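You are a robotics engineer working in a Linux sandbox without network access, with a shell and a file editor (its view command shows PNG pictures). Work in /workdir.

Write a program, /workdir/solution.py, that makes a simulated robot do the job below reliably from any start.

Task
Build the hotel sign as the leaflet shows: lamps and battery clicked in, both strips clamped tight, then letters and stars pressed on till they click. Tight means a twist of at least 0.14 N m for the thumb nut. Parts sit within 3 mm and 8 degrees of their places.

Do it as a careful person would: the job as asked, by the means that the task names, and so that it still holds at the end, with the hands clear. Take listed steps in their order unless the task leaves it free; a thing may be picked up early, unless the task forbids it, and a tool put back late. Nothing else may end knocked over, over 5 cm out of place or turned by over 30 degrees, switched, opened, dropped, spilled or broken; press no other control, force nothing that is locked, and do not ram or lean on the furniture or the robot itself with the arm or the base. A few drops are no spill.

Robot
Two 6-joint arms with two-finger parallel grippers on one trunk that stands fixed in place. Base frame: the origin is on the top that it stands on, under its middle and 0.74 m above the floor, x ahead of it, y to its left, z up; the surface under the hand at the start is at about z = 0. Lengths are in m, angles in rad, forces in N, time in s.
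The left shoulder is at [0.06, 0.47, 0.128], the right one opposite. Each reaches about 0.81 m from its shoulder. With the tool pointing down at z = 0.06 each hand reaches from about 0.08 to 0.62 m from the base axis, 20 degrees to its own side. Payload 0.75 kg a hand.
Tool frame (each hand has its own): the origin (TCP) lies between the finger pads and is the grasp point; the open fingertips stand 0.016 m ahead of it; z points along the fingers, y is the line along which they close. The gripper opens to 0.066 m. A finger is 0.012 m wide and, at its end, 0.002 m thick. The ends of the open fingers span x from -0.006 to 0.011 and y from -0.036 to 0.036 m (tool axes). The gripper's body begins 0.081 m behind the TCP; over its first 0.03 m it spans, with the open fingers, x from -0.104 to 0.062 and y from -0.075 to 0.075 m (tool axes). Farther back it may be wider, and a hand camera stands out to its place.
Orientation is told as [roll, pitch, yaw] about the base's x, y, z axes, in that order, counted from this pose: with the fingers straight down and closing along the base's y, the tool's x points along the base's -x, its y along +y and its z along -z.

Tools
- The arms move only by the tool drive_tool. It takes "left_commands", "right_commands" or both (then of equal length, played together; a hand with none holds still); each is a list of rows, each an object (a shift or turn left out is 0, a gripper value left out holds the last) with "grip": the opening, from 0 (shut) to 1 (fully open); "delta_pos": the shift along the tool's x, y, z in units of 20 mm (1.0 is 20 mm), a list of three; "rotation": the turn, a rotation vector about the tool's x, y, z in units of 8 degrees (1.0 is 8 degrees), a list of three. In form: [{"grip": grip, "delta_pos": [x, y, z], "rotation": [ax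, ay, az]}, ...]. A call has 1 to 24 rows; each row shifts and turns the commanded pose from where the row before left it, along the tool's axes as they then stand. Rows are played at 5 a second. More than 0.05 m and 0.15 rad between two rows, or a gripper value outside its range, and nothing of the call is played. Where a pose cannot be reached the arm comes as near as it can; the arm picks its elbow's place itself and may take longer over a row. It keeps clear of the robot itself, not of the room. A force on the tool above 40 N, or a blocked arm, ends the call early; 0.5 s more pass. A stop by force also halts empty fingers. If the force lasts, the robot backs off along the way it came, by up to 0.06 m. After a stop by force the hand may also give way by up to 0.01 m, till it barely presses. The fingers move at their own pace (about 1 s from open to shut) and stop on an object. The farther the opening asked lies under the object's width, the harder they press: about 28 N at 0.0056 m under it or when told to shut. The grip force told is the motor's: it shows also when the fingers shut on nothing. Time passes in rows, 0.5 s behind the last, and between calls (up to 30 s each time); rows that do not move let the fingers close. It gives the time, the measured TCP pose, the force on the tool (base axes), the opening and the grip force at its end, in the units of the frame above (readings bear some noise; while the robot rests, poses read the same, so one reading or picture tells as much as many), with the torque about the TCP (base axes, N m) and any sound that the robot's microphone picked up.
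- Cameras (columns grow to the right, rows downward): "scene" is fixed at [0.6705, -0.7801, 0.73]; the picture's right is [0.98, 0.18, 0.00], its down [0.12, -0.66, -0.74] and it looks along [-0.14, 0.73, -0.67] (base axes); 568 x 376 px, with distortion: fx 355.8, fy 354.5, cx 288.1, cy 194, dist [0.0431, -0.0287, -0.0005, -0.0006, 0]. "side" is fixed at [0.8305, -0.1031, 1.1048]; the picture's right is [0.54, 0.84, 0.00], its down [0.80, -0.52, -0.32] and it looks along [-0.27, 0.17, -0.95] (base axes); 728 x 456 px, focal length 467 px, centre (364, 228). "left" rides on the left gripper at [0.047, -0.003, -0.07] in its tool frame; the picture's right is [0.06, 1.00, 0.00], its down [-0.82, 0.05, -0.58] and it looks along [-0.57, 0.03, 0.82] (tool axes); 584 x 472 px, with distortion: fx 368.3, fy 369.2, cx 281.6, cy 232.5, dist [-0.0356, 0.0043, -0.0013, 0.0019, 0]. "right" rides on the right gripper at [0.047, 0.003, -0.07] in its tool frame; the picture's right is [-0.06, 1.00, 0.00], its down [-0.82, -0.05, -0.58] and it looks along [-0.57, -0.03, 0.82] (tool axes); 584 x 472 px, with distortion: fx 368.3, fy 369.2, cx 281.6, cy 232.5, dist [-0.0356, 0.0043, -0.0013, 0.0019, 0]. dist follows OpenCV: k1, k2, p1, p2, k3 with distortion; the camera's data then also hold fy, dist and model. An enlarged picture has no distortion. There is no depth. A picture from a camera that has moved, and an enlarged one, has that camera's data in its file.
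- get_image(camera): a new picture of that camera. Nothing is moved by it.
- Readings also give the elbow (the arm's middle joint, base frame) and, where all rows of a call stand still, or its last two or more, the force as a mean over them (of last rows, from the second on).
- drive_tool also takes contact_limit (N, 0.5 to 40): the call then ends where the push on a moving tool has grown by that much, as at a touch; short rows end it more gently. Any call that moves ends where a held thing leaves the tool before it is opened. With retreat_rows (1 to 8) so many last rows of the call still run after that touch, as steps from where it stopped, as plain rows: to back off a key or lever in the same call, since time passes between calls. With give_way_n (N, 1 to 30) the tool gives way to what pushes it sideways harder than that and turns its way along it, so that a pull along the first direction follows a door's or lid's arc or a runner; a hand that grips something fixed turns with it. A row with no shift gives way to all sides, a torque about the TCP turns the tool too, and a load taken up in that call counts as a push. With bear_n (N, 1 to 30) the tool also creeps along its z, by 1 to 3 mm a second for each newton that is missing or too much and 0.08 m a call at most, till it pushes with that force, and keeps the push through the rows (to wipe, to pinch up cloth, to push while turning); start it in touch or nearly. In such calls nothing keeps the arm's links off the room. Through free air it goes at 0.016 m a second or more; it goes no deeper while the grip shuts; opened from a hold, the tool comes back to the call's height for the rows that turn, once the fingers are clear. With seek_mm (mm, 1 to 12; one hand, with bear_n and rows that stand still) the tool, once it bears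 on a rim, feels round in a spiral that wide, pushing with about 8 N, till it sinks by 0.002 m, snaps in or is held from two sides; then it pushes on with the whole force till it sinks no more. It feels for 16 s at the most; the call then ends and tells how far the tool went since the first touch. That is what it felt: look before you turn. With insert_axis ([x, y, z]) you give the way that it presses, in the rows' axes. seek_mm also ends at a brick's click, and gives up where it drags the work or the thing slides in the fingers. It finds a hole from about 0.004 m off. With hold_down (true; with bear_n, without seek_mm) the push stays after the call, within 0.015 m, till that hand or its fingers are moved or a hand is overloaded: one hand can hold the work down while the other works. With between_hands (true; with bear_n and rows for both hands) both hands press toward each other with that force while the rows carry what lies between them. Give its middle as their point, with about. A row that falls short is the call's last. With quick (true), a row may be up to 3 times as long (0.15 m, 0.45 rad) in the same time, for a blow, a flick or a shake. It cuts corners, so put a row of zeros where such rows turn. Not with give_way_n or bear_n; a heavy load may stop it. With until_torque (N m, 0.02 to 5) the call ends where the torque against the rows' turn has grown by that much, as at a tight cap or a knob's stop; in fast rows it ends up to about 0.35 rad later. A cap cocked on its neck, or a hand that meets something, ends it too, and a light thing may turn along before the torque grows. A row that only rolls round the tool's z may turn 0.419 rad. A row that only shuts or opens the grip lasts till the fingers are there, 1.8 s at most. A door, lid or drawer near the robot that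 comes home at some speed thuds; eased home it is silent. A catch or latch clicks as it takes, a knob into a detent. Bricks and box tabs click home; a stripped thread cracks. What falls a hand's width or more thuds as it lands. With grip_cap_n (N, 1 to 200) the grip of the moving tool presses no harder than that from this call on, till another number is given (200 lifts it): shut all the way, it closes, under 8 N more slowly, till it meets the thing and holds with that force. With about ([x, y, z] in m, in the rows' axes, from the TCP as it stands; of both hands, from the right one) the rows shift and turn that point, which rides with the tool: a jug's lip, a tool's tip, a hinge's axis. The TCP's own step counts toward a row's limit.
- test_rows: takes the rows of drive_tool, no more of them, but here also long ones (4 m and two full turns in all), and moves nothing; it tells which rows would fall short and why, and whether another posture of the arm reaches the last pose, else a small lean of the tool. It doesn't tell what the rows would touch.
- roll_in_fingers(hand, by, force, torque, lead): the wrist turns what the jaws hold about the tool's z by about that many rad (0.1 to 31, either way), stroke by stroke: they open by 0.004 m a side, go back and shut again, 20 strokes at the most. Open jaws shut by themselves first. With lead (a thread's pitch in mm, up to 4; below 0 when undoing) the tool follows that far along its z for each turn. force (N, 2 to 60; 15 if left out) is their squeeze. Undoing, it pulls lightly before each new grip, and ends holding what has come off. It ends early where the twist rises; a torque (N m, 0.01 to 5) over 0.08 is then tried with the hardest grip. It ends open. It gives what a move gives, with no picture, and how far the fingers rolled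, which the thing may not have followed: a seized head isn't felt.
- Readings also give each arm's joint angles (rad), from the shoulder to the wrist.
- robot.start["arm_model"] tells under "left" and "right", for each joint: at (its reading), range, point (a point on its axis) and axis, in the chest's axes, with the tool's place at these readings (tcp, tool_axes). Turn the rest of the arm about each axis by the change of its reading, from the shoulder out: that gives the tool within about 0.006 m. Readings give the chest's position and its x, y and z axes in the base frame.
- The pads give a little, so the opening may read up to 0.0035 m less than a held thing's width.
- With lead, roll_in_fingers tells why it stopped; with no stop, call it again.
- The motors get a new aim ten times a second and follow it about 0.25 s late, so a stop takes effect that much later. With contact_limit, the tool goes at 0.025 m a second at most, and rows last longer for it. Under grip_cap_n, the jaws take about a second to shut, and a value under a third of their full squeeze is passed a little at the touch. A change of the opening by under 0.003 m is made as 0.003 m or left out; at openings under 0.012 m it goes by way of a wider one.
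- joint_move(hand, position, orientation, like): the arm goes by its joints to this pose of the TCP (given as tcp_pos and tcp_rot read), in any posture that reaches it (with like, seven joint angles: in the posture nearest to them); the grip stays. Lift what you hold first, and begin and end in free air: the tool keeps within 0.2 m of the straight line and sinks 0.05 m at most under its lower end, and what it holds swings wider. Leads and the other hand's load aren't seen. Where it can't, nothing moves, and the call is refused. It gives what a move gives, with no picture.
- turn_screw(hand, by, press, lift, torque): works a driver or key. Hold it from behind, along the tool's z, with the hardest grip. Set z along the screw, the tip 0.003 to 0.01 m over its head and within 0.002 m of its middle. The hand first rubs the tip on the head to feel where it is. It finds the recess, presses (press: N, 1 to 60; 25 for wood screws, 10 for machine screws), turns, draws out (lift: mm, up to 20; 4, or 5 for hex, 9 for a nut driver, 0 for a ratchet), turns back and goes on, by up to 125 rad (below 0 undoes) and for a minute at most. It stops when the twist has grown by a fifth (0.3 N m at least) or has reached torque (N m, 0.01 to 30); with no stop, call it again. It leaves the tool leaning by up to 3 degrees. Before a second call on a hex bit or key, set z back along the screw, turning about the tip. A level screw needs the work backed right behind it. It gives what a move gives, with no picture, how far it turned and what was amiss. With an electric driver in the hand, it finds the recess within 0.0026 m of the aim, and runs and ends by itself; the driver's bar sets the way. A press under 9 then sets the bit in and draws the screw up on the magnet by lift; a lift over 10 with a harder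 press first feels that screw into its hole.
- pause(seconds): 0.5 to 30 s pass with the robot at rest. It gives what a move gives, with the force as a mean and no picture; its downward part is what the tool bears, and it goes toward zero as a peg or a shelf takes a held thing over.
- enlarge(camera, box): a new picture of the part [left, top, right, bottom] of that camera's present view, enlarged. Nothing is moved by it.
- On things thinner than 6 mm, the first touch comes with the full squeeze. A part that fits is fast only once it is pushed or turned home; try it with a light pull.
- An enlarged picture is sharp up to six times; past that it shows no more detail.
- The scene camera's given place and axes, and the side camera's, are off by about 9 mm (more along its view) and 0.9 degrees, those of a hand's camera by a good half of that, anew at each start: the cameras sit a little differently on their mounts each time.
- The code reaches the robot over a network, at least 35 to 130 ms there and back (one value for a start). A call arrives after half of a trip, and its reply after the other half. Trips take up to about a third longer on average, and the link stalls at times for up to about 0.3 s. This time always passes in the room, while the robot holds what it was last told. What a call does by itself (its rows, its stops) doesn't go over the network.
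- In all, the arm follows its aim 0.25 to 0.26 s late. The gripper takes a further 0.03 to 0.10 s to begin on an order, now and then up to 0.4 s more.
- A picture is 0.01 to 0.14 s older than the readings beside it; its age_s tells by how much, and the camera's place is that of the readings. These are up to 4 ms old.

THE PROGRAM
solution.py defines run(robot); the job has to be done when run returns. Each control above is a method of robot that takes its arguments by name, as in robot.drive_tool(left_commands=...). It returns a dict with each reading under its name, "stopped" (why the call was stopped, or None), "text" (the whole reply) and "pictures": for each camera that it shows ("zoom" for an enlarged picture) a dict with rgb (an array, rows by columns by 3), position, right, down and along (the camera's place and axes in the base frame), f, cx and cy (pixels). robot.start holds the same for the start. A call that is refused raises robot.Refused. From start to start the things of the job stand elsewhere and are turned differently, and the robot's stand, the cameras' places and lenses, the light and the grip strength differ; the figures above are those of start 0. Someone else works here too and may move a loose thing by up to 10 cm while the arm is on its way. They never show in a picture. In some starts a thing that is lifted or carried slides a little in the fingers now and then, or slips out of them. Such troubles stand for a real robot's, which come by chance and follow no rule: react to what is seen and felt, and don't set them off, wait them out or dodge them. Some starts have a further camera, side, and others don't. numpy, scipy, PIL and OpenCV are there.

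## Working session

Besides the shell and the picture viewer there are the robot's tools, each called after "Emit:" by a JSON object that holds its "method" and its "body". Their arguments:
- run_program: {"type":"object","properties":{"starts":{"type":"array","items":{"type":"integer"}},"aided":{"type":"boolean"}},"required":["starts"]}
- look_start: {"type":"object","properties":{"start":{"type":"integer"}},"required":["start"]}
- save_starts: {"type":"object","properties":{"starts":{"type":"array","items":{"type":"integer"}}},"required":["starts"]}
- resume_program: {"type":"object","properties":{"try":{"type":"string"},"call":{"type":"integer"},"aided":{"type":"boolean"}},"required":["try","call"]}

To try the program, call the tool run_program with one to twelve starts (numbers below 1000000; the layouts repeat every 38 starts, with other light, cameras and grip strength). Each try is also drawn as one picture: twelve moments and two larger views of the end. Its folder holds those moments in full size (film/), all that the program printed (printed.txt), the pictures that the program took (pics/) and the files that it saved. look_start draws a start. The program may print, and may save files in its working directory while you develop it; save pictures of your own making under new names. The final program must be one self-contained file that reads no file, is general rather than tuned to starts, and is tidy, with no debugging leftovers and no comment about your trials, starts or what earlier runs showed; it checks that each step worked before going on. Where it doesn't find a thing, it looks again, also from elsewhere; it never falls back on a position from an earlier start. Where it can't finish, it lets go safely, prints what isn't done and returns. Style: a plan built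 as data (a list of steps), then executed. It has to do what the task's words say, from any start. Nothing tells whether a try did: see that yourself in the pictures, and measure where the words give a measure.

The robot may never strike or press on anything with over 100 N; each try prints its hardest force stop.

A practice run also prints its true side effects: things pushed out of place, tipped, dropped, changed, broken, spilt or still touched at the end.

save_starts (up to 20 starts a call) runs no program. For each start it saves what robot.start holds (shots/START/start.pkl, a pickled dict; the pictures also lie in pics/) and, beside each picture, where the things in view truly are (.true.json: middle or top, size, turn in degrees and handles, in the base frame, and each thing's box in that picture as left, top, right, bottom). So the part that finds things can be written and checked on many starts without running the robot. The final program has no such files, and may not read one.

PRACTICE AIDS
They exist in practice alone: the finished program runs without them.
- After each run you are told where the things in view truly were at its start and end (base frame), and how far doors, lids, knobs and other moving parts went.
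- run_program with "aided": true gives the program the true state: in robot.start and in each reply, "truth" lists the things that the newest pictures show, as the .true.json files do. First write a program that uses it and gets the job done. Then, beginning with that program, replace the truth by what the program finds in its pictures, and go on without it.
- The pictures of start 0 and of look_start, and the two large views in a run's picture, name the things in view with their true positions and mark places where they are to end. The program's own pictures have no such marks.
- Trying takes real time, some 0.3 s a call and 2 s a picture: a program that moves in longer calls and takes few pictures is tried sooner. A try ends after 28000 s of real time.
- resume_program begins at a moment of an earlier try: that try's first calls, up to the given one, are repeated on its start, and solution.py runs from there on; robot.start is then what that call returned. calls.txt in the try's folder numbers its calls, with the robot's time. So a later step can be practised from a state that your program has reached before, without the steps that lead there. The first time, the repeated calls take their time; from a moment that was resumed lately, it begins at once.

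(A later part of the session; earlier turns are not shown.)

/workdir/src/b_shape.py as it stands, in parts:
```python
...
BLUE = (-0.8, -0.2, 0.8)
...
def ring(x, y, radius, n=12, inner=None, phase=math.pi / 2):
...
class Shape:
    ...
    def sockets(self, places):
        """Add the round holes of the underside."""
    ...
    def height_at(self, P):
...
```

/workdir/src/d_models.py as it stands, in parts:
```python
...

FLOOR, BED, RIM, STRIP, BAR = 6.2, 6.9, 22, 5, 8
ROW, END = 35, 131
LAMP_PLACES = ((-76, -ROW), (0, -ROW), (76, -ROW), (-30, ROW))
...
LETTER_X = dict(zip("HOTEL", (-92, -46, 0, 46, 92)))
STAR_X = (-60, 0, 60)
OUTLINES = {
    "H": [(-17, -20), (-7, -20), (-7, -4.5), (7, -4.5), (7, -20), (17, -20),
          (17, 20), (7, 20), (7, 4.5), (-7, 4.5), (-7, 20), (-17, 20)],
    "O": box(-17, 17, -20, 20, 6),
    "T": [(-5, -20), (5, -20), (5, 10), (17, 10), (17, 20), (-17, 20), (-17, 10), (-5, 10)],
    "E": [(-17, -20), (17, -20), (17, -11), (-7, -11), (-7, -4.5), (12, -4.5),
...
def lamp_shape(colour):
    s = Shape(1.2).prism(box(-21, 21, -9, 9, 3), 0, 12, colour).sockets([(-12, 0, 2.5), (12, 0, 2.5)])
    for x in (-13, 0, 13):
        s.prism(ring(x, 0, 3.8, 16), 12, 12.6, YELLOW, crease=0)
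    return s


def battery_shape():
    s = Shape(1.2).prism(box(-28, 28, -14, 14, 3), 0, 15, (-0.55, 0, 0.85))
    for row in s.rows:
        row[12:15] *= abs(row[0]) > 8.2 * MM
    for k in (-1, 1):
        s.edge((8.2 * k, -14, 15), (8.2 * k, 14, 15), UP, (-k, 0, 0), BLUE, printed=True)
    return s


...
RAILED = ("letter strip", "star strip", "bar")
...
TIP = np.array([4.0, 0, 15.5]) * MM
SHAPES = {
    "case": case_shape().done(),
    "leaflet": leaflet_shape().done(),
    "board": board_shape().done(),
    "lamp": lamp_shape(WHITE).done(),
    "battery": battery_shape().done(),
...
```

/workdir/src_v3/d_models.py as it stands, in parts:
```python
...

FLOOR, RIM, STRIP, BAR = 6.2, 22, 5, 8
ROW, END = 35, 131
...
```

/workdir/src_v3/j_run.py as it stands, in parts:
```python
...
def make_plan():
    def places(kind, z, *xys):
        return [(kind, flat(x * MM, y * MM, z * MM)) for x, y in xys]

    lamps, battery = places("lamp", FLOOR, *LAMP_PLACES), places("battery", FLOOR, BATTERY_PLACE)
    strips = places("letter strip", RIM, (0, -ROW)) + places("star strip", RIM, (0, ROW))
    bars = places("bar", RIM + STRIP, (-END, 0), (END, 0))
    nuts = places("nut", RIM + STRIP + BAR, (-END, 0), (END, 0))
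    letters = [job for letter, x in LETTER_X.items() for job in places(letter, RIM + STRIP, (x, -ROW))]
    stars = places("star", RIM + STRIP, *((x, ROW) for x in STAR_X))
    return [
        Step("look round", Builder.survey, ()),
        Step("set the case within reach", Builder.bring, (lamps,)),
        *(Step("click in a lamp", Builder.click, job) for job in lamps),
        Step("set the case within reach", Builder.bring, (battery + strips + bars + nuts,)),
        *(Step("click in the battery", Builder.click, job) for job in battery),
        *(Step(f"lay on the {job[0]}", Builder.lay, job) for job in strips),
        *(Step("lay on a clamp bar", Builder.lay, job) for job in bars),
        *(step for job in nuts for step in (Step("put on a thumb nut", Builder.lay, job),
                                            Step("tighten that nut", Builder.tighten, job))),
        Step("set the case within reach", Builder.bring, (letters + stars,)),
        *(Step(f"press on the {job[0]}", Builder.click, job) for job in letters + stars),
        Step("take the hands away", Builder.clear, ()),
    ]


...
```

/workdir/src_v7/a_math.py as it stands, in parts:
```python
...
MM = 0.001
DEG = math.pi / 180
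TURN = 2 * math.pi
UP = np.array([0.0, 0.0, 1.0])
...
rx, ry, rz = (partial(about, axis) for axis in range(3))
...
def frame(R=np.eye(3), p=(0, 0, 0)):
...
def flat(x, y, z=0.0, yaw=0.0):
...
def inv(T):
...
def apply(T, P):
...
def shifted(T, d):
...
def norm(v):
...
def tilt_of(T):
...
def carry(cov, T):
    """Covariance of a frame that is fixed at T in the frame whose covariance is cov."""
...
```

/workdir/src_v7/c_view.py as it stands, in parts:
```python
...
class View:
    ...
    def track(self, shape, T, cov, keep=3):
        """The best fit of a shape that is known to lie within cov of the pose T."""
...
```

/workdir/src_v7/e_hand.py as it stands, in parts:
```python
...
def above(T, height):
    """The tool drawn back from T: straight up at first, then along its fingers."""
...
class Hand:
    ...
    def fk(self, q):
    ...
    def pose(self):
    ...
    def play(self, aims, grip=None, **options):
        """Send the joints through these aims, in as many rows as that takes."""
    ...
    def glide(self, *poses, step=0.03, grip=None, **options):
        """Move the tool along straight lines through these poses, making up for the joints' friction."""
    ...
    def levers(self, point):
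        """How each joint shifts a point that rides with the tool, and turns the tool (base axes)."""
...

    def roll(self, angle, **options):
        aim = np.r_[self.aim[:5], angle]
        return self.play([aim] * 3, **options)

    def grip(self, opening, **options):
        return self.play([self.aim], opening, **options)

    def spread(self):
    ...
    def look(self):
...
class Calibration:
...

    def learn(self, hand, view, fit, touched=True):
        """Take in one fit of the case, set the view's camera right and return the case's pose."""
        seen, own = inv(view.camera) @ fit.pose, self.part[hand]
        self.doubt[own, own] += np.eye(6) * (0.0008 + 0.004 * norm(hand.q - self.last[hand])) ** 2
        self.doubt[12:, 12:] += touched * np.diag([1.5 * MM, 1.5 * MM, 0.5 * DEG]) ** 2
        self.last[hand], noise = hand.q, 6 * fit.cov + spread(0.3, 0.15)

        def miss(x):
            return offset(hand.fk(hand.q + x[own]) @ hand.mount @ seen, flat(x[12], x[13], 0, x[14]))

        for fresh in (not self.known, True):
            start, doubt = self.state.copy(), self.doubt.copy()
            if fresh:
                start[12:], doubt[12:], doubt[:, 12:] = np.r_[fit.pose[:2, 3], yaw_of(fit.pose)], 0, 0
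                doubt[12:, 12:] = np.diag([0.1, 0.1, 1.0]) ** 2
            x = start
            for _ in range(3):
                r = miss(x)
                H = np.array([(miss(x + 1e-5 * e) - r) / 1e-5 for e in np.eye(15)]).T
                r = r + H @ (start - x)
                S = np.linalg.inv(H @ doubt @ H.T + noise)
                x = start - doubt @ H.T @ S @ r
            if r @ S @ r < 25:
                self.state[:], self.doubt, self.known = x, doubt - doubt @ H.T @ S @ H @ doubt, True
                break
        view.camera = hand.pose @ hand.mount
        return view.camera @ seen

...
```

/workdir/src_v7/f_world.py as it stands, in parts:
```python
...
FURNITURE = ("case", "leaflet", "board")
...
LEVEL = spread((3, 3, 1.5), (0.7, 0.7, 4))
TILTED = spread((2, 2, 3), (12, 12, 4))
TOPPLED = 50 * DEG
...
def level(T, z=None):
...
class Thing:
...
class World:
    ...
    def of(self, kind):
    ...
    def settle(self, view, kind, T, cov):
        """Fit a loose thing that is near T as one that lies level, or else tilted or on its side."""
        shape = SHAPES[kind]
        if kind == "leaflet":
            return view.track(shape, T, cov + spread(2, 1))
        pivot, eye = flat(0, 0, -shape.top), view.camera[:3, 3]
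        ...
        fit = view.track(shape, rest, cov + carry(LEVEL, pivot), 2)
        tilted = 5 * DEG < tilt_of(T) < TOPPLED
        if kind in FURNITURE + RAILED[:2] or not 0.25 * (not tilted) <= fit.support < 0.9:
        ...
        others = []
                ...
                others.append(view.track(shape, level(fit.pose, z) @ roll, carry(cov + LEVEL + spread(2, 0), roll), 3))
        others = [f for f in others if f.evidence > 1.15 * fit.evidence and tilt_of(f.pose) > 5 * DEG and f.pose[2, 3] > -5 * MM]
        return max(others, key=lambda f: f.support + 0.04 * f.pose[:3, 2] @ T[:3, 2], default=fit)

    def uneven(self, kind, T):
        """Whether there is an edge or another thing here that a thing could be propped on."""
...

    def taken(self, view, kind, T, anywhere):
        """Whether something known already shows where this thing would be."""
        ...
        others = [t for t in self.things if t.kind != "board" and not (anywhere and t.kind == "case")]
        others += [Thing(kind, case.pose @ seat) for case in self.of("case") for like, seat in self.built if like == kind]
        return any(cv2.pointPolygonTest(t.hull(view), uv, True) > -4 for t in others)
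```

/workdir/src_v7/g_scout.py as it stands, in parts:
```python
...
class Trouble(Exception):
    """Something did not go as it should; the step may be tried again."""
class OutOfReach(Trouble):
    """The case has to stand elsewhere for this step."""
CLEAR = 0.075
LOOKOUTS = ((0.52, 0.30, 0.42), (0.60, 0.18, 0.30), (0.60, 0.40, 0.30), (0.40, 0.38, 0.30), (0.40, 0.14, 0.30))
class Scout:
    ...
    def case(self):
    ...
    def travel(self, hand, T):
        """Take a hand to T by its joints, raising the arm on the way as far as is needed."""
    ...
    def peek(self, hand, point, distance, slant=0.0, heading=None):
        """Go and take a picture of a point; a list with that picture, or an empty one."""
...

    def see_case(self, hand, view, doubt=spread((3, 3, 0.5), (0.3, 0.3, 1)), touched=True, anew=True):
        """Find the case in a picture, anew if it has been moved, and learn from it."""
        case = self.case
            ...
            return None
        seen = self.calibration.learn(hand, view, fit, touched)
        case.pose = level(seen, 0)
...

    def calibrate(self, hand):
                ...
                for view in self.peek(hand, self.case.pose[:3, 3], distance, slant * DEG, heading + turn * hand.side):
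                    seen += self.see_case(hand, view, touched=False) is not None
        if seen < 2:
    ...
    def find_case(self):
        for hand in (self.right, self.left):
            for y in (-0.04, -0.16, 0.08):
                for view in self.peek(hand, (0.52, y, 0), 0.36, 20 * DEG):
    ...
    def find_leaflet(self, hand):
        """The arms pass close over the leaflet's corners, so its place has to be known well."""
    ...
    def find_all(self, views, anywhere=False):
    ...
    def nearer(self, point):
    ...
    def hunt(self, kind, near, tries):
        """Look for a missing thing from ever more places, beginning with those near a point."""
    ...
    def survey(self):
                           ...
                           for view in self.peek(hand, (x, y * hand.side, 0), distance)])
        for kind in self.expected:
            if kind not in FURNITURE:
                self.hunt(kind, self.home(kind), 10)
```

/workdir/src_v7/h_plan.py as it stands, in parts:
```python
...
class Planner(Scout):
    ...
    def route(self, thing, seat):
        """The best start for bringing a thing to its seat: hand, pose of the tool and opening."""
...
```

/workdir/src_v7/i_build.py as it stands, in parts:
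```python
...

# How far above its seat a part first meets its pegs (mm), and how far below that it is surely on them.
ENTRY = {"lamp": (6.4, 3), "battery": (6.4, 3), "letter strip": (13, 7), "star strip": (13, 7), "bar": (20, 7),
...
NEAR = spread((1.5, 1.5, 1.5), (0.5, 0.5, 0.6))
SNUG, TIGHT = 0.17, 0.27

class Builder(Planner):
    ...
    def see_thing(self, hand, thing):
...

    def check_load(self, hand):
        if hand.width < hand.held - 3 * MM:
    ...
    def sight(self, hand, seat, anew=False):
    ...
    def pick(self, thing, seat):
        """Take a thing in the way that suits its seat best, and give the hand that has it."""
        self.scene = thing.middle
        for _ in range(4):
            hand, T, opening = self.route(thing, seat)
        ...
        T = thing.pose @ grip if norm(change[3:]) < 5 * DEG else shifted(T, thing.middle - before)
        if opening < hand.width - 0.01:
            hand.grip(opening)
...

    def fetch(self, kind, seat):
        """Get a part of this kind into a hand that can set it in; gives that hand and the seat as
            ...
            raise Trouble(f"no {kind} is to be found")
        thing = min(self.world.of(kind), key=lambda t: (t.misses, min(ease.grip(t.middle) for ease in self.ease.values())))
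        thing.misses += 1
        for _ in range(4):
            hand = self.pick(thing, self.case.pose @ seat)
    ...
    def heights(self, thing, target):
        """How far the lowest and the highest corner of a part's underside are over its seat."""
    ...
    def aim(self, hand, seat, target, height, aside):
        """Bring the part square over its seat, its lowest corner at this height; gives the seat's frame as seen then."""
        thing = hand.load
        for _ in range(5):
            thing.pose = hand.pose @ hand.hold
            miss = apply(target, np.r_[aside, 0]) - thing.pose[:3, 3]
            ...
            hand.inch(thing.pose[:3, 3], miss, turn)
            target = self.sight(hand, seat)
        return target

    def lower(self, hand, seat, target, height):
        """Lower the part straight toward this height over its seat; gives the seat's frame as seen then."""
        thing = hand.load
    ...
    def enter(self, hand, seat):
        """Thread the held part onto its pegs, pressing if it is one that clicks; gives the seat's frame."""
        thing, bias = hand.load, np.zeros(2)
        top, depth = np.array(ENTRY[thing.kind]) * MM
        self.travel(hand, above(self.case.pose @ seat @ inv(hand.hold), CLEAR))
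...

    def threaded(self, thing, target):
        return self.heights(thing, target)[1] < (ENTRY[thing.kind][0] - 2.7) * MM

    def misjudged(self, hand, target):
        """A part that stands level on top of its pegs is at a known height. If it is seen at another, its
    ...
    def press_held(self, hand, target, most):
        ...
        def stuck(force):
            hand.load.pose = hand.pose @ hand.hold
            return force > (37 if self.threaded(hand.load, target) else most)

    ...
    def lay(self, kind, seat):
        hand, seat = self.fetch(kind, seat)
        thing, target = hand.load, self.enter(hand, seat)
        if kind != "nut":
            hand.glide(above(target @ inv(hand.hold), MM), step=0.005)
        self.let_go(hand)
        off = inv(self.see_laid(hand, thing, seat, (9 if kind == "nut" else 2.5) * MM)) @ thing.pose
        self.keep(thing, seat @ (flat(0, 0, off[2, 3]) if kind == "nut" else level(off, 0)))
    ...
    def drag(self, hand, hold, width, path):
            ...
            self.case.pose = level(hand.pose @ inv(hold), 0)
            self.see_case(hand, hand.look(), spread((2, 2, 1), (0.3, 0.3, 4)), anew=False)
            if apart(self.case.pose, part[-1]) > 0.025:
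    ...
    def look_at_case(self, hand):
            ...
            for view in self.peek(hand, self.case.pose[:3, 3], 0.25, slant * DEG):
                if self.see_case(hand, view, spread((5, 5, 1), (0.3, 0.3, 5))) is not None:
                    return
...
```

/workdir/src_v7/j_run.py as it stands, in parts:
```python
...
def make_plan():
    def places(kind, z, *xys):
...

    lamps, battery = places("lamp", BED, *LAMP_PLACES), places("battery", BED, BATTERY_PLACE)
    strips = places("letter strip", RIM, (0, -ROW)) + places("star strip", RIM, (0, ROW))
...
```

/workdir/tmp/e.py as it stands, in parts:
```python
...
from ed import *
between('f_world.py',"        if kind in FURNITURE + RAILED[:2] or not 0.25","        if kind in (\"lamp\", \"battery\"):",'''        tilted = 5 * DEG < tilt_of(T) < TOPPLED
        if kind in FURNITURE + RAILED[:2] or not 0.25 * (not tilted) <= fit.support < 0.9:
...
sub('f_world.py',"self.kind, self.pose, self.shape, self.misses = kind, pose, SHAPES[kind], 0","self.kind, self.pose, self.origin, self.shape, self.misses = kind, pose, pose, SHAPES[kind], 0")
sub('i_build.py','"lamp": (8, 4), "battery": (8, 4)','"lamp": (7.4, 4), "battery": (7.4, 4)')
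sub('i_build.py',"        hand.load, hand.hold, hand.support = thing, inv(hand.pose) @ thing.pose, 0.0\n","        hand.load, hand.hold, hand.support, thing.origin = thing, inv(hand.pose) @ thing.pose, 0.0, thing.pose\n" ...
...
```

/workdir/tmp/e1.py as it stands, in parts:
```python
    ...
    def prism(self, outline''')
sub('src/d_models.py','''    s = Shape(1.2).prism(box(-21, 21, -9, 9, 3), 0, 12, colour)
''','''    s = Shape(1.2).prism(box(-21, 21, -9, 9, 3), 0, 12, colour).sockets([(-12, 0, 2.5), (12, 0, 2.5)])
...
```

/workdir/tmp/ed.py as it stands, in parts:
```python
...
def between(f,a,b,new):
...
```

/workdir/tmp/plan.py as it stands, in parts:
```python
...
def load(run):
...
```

```bash
cd /workdir && export PYTHONPATH=$PYTHONPATH:. && cat > tmp/e2.py <<'E'
from tmp.ed import *
# models
sub('d_models.py','FLOOR, BED, RIM, STRIP, BAR = 6.2, 6.9, 22, 5, 8','FLOOR, RIM, STRIP, BAR = 6.2, 22, 5, 8')
sub('d_models.py','''0, 12, colour).sockets([(-12, 0, 2.5), (12, 0, 2.5)])''','''0, 12.7, colour).sockets([(-12, 0, 2.4), (12, 0, 2.4)])''')
sub('d_models.py','ring(x, 0, 3.8, 16), 12, 12.6,','ring(x, 0, 3.8, 16), 12.7, 13.3,')
sub('d_models.py','''(-k, 0, 0), BLUE, printed=True)
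    return s
''','''(-k, 0, 0), BLUE, printed=True)
    return s.sockets([(-19, 0, 2.4), (19, 0, 2.4)])
''')
sub('j_run.py','places("lamp", BED, *LAMP_PLACES), places("battery", BED,','places("lamp", FLOOR, *LAMP_PLACES), places("battery", FLOOR,')
# settle
between('f_world.py','        tilted = 5 * DEG < tilt_of(T) < TOPPLED','        others = [f for f in others if f.evidence','''        tilted = tilt_of(T) > 5 * DEG
        if kind in FURNITURE + RAILED[:2] or not 0.25 * (not tilted) <= fit.support < 0.9:
            return fit
        others = []
        if tilt_of(T) > TOPPLED:
            others.append(view.track(shape, T, carry(cov + LEVEL, inv(level(T)) @ T), 3))
        else:
            if tilted or fit.support < 0.7 or self.uneven(kind, fit.pose):
                others += [view.track(shape, S, cov + carry(TILTED, pivot), 3) for S in [fit.pose] + [T] * tilted]
            for k in (-1, 1) * (kind in ("lamp", "battery")):
                roll = frame(rx(k * TURN / 4), (0, k * shape.top / 2, shape.high[1]))
                others.append(view.track(shape, level(fit.pose, z) @ roll, carry(cov + LEVEL + spread(2, 0), roll), 3))
''')
sub('f_world.py','''        others += [Thing(kind, case.pose @ seat) for case in self.of("case") for like, seat in self.built if like == kind]
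''','''        others += [Thing(kind, case.pose @ seat) for case in self.of("case") for seat in self.lookalikes(kind)]
''')
sub('f_world.py','''    def taken(self''','''    def lookalikes(self, kind):
        """Places on the case at which a thing of this kind seems to lie: one that is built in, or its print."""
        printed = {"star strip": [("star", x) for x in STAR_X], "letter strip": LETTER_X.items()}
        return [seat for like, seat in self.built if like == kind] + [
            seat @ flat(x * MM, 0, STRIP * MM - SHAPES[kind].top)
            for base, seat in self.built for like, x in printed.get(base, ()) if like == kind]

    def taken(self''')
# survey
between('g_scout.py','''        for hand in (self.right, self.left):
            self.calibrate(hand)''','''        for kind in self.expected:
            if kind not in FURNITURE:
                self.hunt(kind, self.home''','''        views = []
        for hand in (self.right, self.left):
            self.calibrate(hand)
            if hand is self.right:
                self.find_leaflet(hand)
            views += [view for x, y, distance in LOOKOUTS for view in self.peek(hand, (x, y * hand.side, 0), distance)]
        self.find_all(views)
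''')
sub('g_scout.py','''    def see_case(self, hand, view, doubt=spread((3, 3, 0.5), (0.3, 0.3, 1)), touched=True, anew=True):
        """Find the case in a picture, anew if it has been moved, and learn from it."""''','''    def see_case(self, hand, view, doubt=spread((3, 3, 0.5), (0.3, 0.3, 1)), moved=1.5, anew=True):
        """Find the case in a picture, anew if it isn't where it was, and learn from it. It may have
        been moved by about so many mm."""''')
sub('g_scout.py','self.calibration.learn(hand, view, fit, touched)','self.calibration.learn(hand, view, fit, moved)')
sub('g_scout.py','touched=False','moved=0')
sub('e_hand.py','def learn(self, hand, view, fit, touched=True):','def learn(self, hand, view, fit, moved):')
sub('e_hand.py','touched * np.diag([1.5 * MM, 1.5 * MM, 0.5 * DEG]) ** 2','np.diag(moved * np.array([MM, MM, DEG / 3])) ** 2')
sub('i_build.py','spread((5, 5, 1), (0.3, 0.3, 5))) is not None','spread((5, 5, 1), (0.3, 0.3, 5)), 20) is not None')
sub('i_build.py','self.see_case(hand, hand.look(), spread((2, 2, 1), (0.3, 0.3, 4)), anew=False)','self.see_case(hand, hand.look(), spread((2, 2, 1), (0.3, 0.3, 4)), 100, anew=False)')
# roll
between('e_hand.py','    def roll(self','    def grip(self','''    def roll(self, angle, point, **options):
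        """Turn the last joint to this angle; the wrist keeps this point of the tool in its place."""
        aims = np.tile(self.aim, (2 + int(abs(angle - self.aim[5]) / 0.125), 1))
        aims[:, 5] = np.linspace(self.aim[5], angle, len(aims))
        swing = apply(self.fk(aims), [point])[:, 0] - apply(self.fk(self.aim), point)
        aims[:, 3:5] -= np.linalg.solve(self.levers(apply(self.pose, point))[:2, 3:5], swing.T[:2]).T
        return self.play(list(aims[1:]) + [aims[-1]] * 2, **options)

''')
# builder
sub('i_build.py','SNUG, TIGHT = 0.17, 0.27','SPINDLE = TIP - (0.5 * MM, 0, 0)\nSNUG, TIGHT = 0.17, 0.27')
sub('i_build.py','''    def check_load(self''','''    def see_stance(self, thing):
        """From above, a thing on its side looks alike either way round; so look at its top or its underside."""
        hand, face = self.nearer(thing.middle), thing.pose[:3, 2]
        x, y, _ = face * np.sign(face @ (thing.middle - hand.shoulder))
        for view in self.peek(hand, thing.middle, 0.17, 45 * DEG, math.atan2(y, x)):
            poses = thing.pose, thing.pose @ frame(ry(math.pi), UP * thing.shape.top)
            fit = max((view.track(SHAPES[thing.kind], T, spread(3, 2)) for T in poses), key=lambda f: f.support)
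            thing.pose = fit.pose

    def check_load(self''')
between('i_build.py','''        self.scene = thing.middle
        for _ in range(4):''','''        if opening < hand.width - 0.01:''','''        self.scene, sure = thing.middle, False
        for _ in range(5):
            if tilt_of(thing.pose) > TOPPLED and not sure:
                sure = True
                self.see_stance(thing)
            hand, T, opening = self.route(thing, seat)
            if not hand:
                raise OutOfReach(f"no way is seen to bring the {thing.kind} to its place")
            grip = inv(thing.pose) @ T
            self.travel(hand, above(T, CLEAR))
            hand.spread()
            change = self.see_thing(hand, thing)
            if norm(change[:3]) < 8 * MM and norm(change[3:]) < 6 * DEG:
                hand.glide(above(thing.pose @ grip, 0.028))
                T, before = thing.pose @ grip, thing.middle
                change = self.see_thing(hand, thing)
                if norm(change[:2]) < 3.5 * MM and norm(change[3:]) < 30 * DEG:
                    break
        else:
            raise Trouble(f"the {thing.kind} doesn't lie as it seemed to")
        T = thing.pose @ grip if norm(change[3:]) < 5 * DEG else shifted(T, thing.middle - before)
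''')
sub('i_build.py','''        thing = min(self.world.of(kind), key=lambda t: (t.misses, min(ease.grip(t.middle) for ease in self.ease.values())))
''','''        thing = min(self.world.of(kind), key=lambda t: (
            not self.on_case(t), t.misses, min(ease.grip(t.middle) for ease in self.ease.values())))
''')
sub('i_build.py','''    def fetch(self, kind, seat):''','''    def on_case(self, thing):
        return self.case.shape.height_at(apply(inv(self.case.pose), thing.middle)) > 0

    def fetch(self, kind, seat):''')
sub('i_build.py','''                target = self.sight(hand, seat)
                bias = self.misjudged(hand, target)
            if self.threaded(thing, target):
                return target
''','''            else:
                hand.glide(above(target @ inv(hand.hold), down - 5 * MM), step=0.004, contact_limit=14)
            target = self.sight(hand, seat)
            if self.heights(thing, target)[1] < down:
                return target
            bias = self.misjudged(hand, target)
''')
sub('i_build.py','top, depth = np.array(ENTRY[thing.kind]) * MM','top, depth, down = np.array(ENTRY[thing.kind]) * MM')
between('i_build.py','# How far above its seat','THUMB','''# How far above its seat a part first meets its pegs, how far it is lowered from there, and below
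# which height it is surely on them (mm).
ENTRY = {"lamp": (6.4, 3, 3.7), "battery": (6.4, 3, 3.7), "letter strip": (13, 7, 6), "star strip": (13, 7, 6),
         "bar": (20, 7, 6), "nut": (12, 6, 8.5), "star": (7, 3, 4.3), **dict.fromkeys(OUTLINES, (7, 3, 4.3))}
''')
between('i_build.py','    def threaded(self','    def misjudged','')
sub('i_build.py','''            return force > (37 if self.threaded(hand.load, target) else most)''','''            return force > (37 if self.heights(hand.load, target)[1] < ENTRY[hand.load.kind][2] * MM else most)''')
sub('i_build.py','''        thing, target = hand.load, self.enter(hand, seat)
        if kind != "nut":
            hand.glide(above(target @ inv(hand.hold), MM), step=0.005)
''','''        thing = hand.load
        self.enter(hand, seat)
''')
sub('i_build.py','(9 if kind == "nut" else 2.5) * MM','(9 if kind == "nut" else 4.5) * MM')
E
python3 tmp/e2.py; grep -n "BED" src/*.py; python3 tmp/ent.py runs/025_start5 runs/025_start22 2>&1 | head -50
```

```text
025_start5 lamp SNAP [ 0.1  0.1  5.6  0.3 -1.1 -0.1] F 9.4,13.6,24.6,4.1 dz [0.2, -2.3, -5.1, -5.1] 
025_start5 lamp SNAP [-0.  -0.5  5.9 -0.9  0.8 -0.3] F 9.8,15.,3.3 dz [-1.2, -5.7, -5.7] 
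025_start5 lamp SNAP [ 0.   0.2  5.2  1.1  0.4 -0.4] F 5.3,15.4,22.7,1.5 dz [-0.8, -2.8, -5.7, -5.7] 
025_start5 lamp SNAP [-0.3  0.6  5.4 -0.1 -0.3  0.2] F 12.6,13.5,4.4 dz [-0.7, -5.1, -5.2] 
025_start5 battery SNAP [-0.1  0.8  5.2  0.4  0.3 -0. ] F 8.6,15.4,4.9 dz [-1.7, -6.4, -6.4] 
025_start5 H SNAP [-0.4  0.4  4.7 -0.7 -0.2 -0.2] F 5.8,19.1,3.3 dz [-1.6, -3.7, -2.7] 
025_start5 O SNAP [-0.2 -0.2  3.9 -0.6 -0.   0.1] F 7.7,23.,5.2 dz [-4.0, -5.1, -4.4] 
025_start5 T SNAP [-0.9  0.   3.8  0.3  2.4  0. ] F 9.7,16.4,22.4,5.1 dz [-2.9, -3.8, -4.3, -4.3] 
025_start5 E SNAP [-0.   0.6  6.3  0.2  0.  -0.4] F 7.8,20.1,7.4 dz [-5.3, -6.8, -6.7] 
025_start5 L SNAP [ 0.1  0.1  3.4  0.5  0.2 -0. ] F 11.1,19.,6. dz [-1.5, -2.9, -2.4] 
025_start5 star SNAP [ 0.1 -0.7  6.9 -0.3 -0.5 -0.3] F 7.2,23.4,4.3 dz [-2.7, -3.9, -2.7] 
025_start5 star SNAP [-0.2 -0.4  7.3  0.6 -0.1 -0.1] F 10.3,8.1 dz [-5.7, -6.7] 
025_start5 star SNAP [-0.5  0.   5.7 -0.8 -0.1  0.1] F 12.,23.9,1.7 dz [-1.9, -3.1, -2.4] 
025_start22 lamp SNAP [ 0.3 -0.8  6.1 -0.3  0.1 -0.2] F 9.9,15.8,27.,4.4 dz [0.3, -2.6, -6.0, -5.7] 
025_start22 lamp fail [-0.8 -1.6  7.1 -0.9  0.4 -0.2] F 8.3,7.8 dz [-0.9, -1.2] [-0.8 -1.6  7.2 -1.   0.3 -0.1]
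025_start22 lamp SNAP [-0.2 -1.1  6.7 -1.   0.6  0.1] F 9.9,17.2,22.4,4.6 dz [-1.4, -3.8, -6.5, -6.6] 
025_start22 lamp SNAP [-0.1 -1.   6.6 -1.1  0.4 -0. ] F 8.,14.6,29.2,4.3 dz [-0.5, -5.1, -7.1, -7.0] 
025_start22 lamp SNAP [-0.2 -0.3  6.1 -1.6  0.6 -0.1] F 9.2,12.2,19.,1.3 dz [1.2, -0.7, -4.1, -5.1] 
025_start22 battery SNAP [ 0.1 -0.1  4.2  1.2 -0.5 -0.4] F 12.8,12.,18.4,29.7,4.6 dz [0.0, 0.0, -3.8, -5.7, -5.7] 
025_start22 H SNAP [-0.1  0.1  4.9  0.2  0.1 -0.3] F 6.8,17.1,6.2 dz [-1.3, -2.9, -2.9] 
025_start22 O SNAP [ 0.  -0.2  4.9  0.9 -1.5 -0.2] F 3.4,20.4,3.3 dz [-4.1, -5.2, -5.9] 
025_start22 T SNAP [-0.1 -0.7  6.  -0.5  1.  -0.2] F 3.2,25.7,3.6 dz [-4.2, -5.8, -5.2] 
025_start22 E SNAP [ 0.  -1.   8.  -0.5  0.2  0.2] F 3.3,17.9,3.6 dz [-2.6, -7.0, -6.9] 
025_start22 L SNAP [ 0.7  0.7  4.2 -0.2 -2.1 -0.4] F 8.7,17.5,26.,-0.3 dz [-0.7, -1.0, -1.5, -2.7] 
025_start22 star SNAP [ 0.2 -0.2  5.1 -1.   0.3  0.6] F 5.,16.9,1.4 dz [-2.9, -3.5, -3.5] 
025_start22 star SNAP [ 0.3 -0.3  5.9 -0.8  0.2  0.2] F 4.8,17.5,3.1 dz [-1.3, -2.8, -2.8] 
025_start22 star SNAP [-0.3  0.3  5.3  0.7  0.6  0.2] F 3.7,17.5,0.8 dz [-2.2, -3.2, -3.6] 
```

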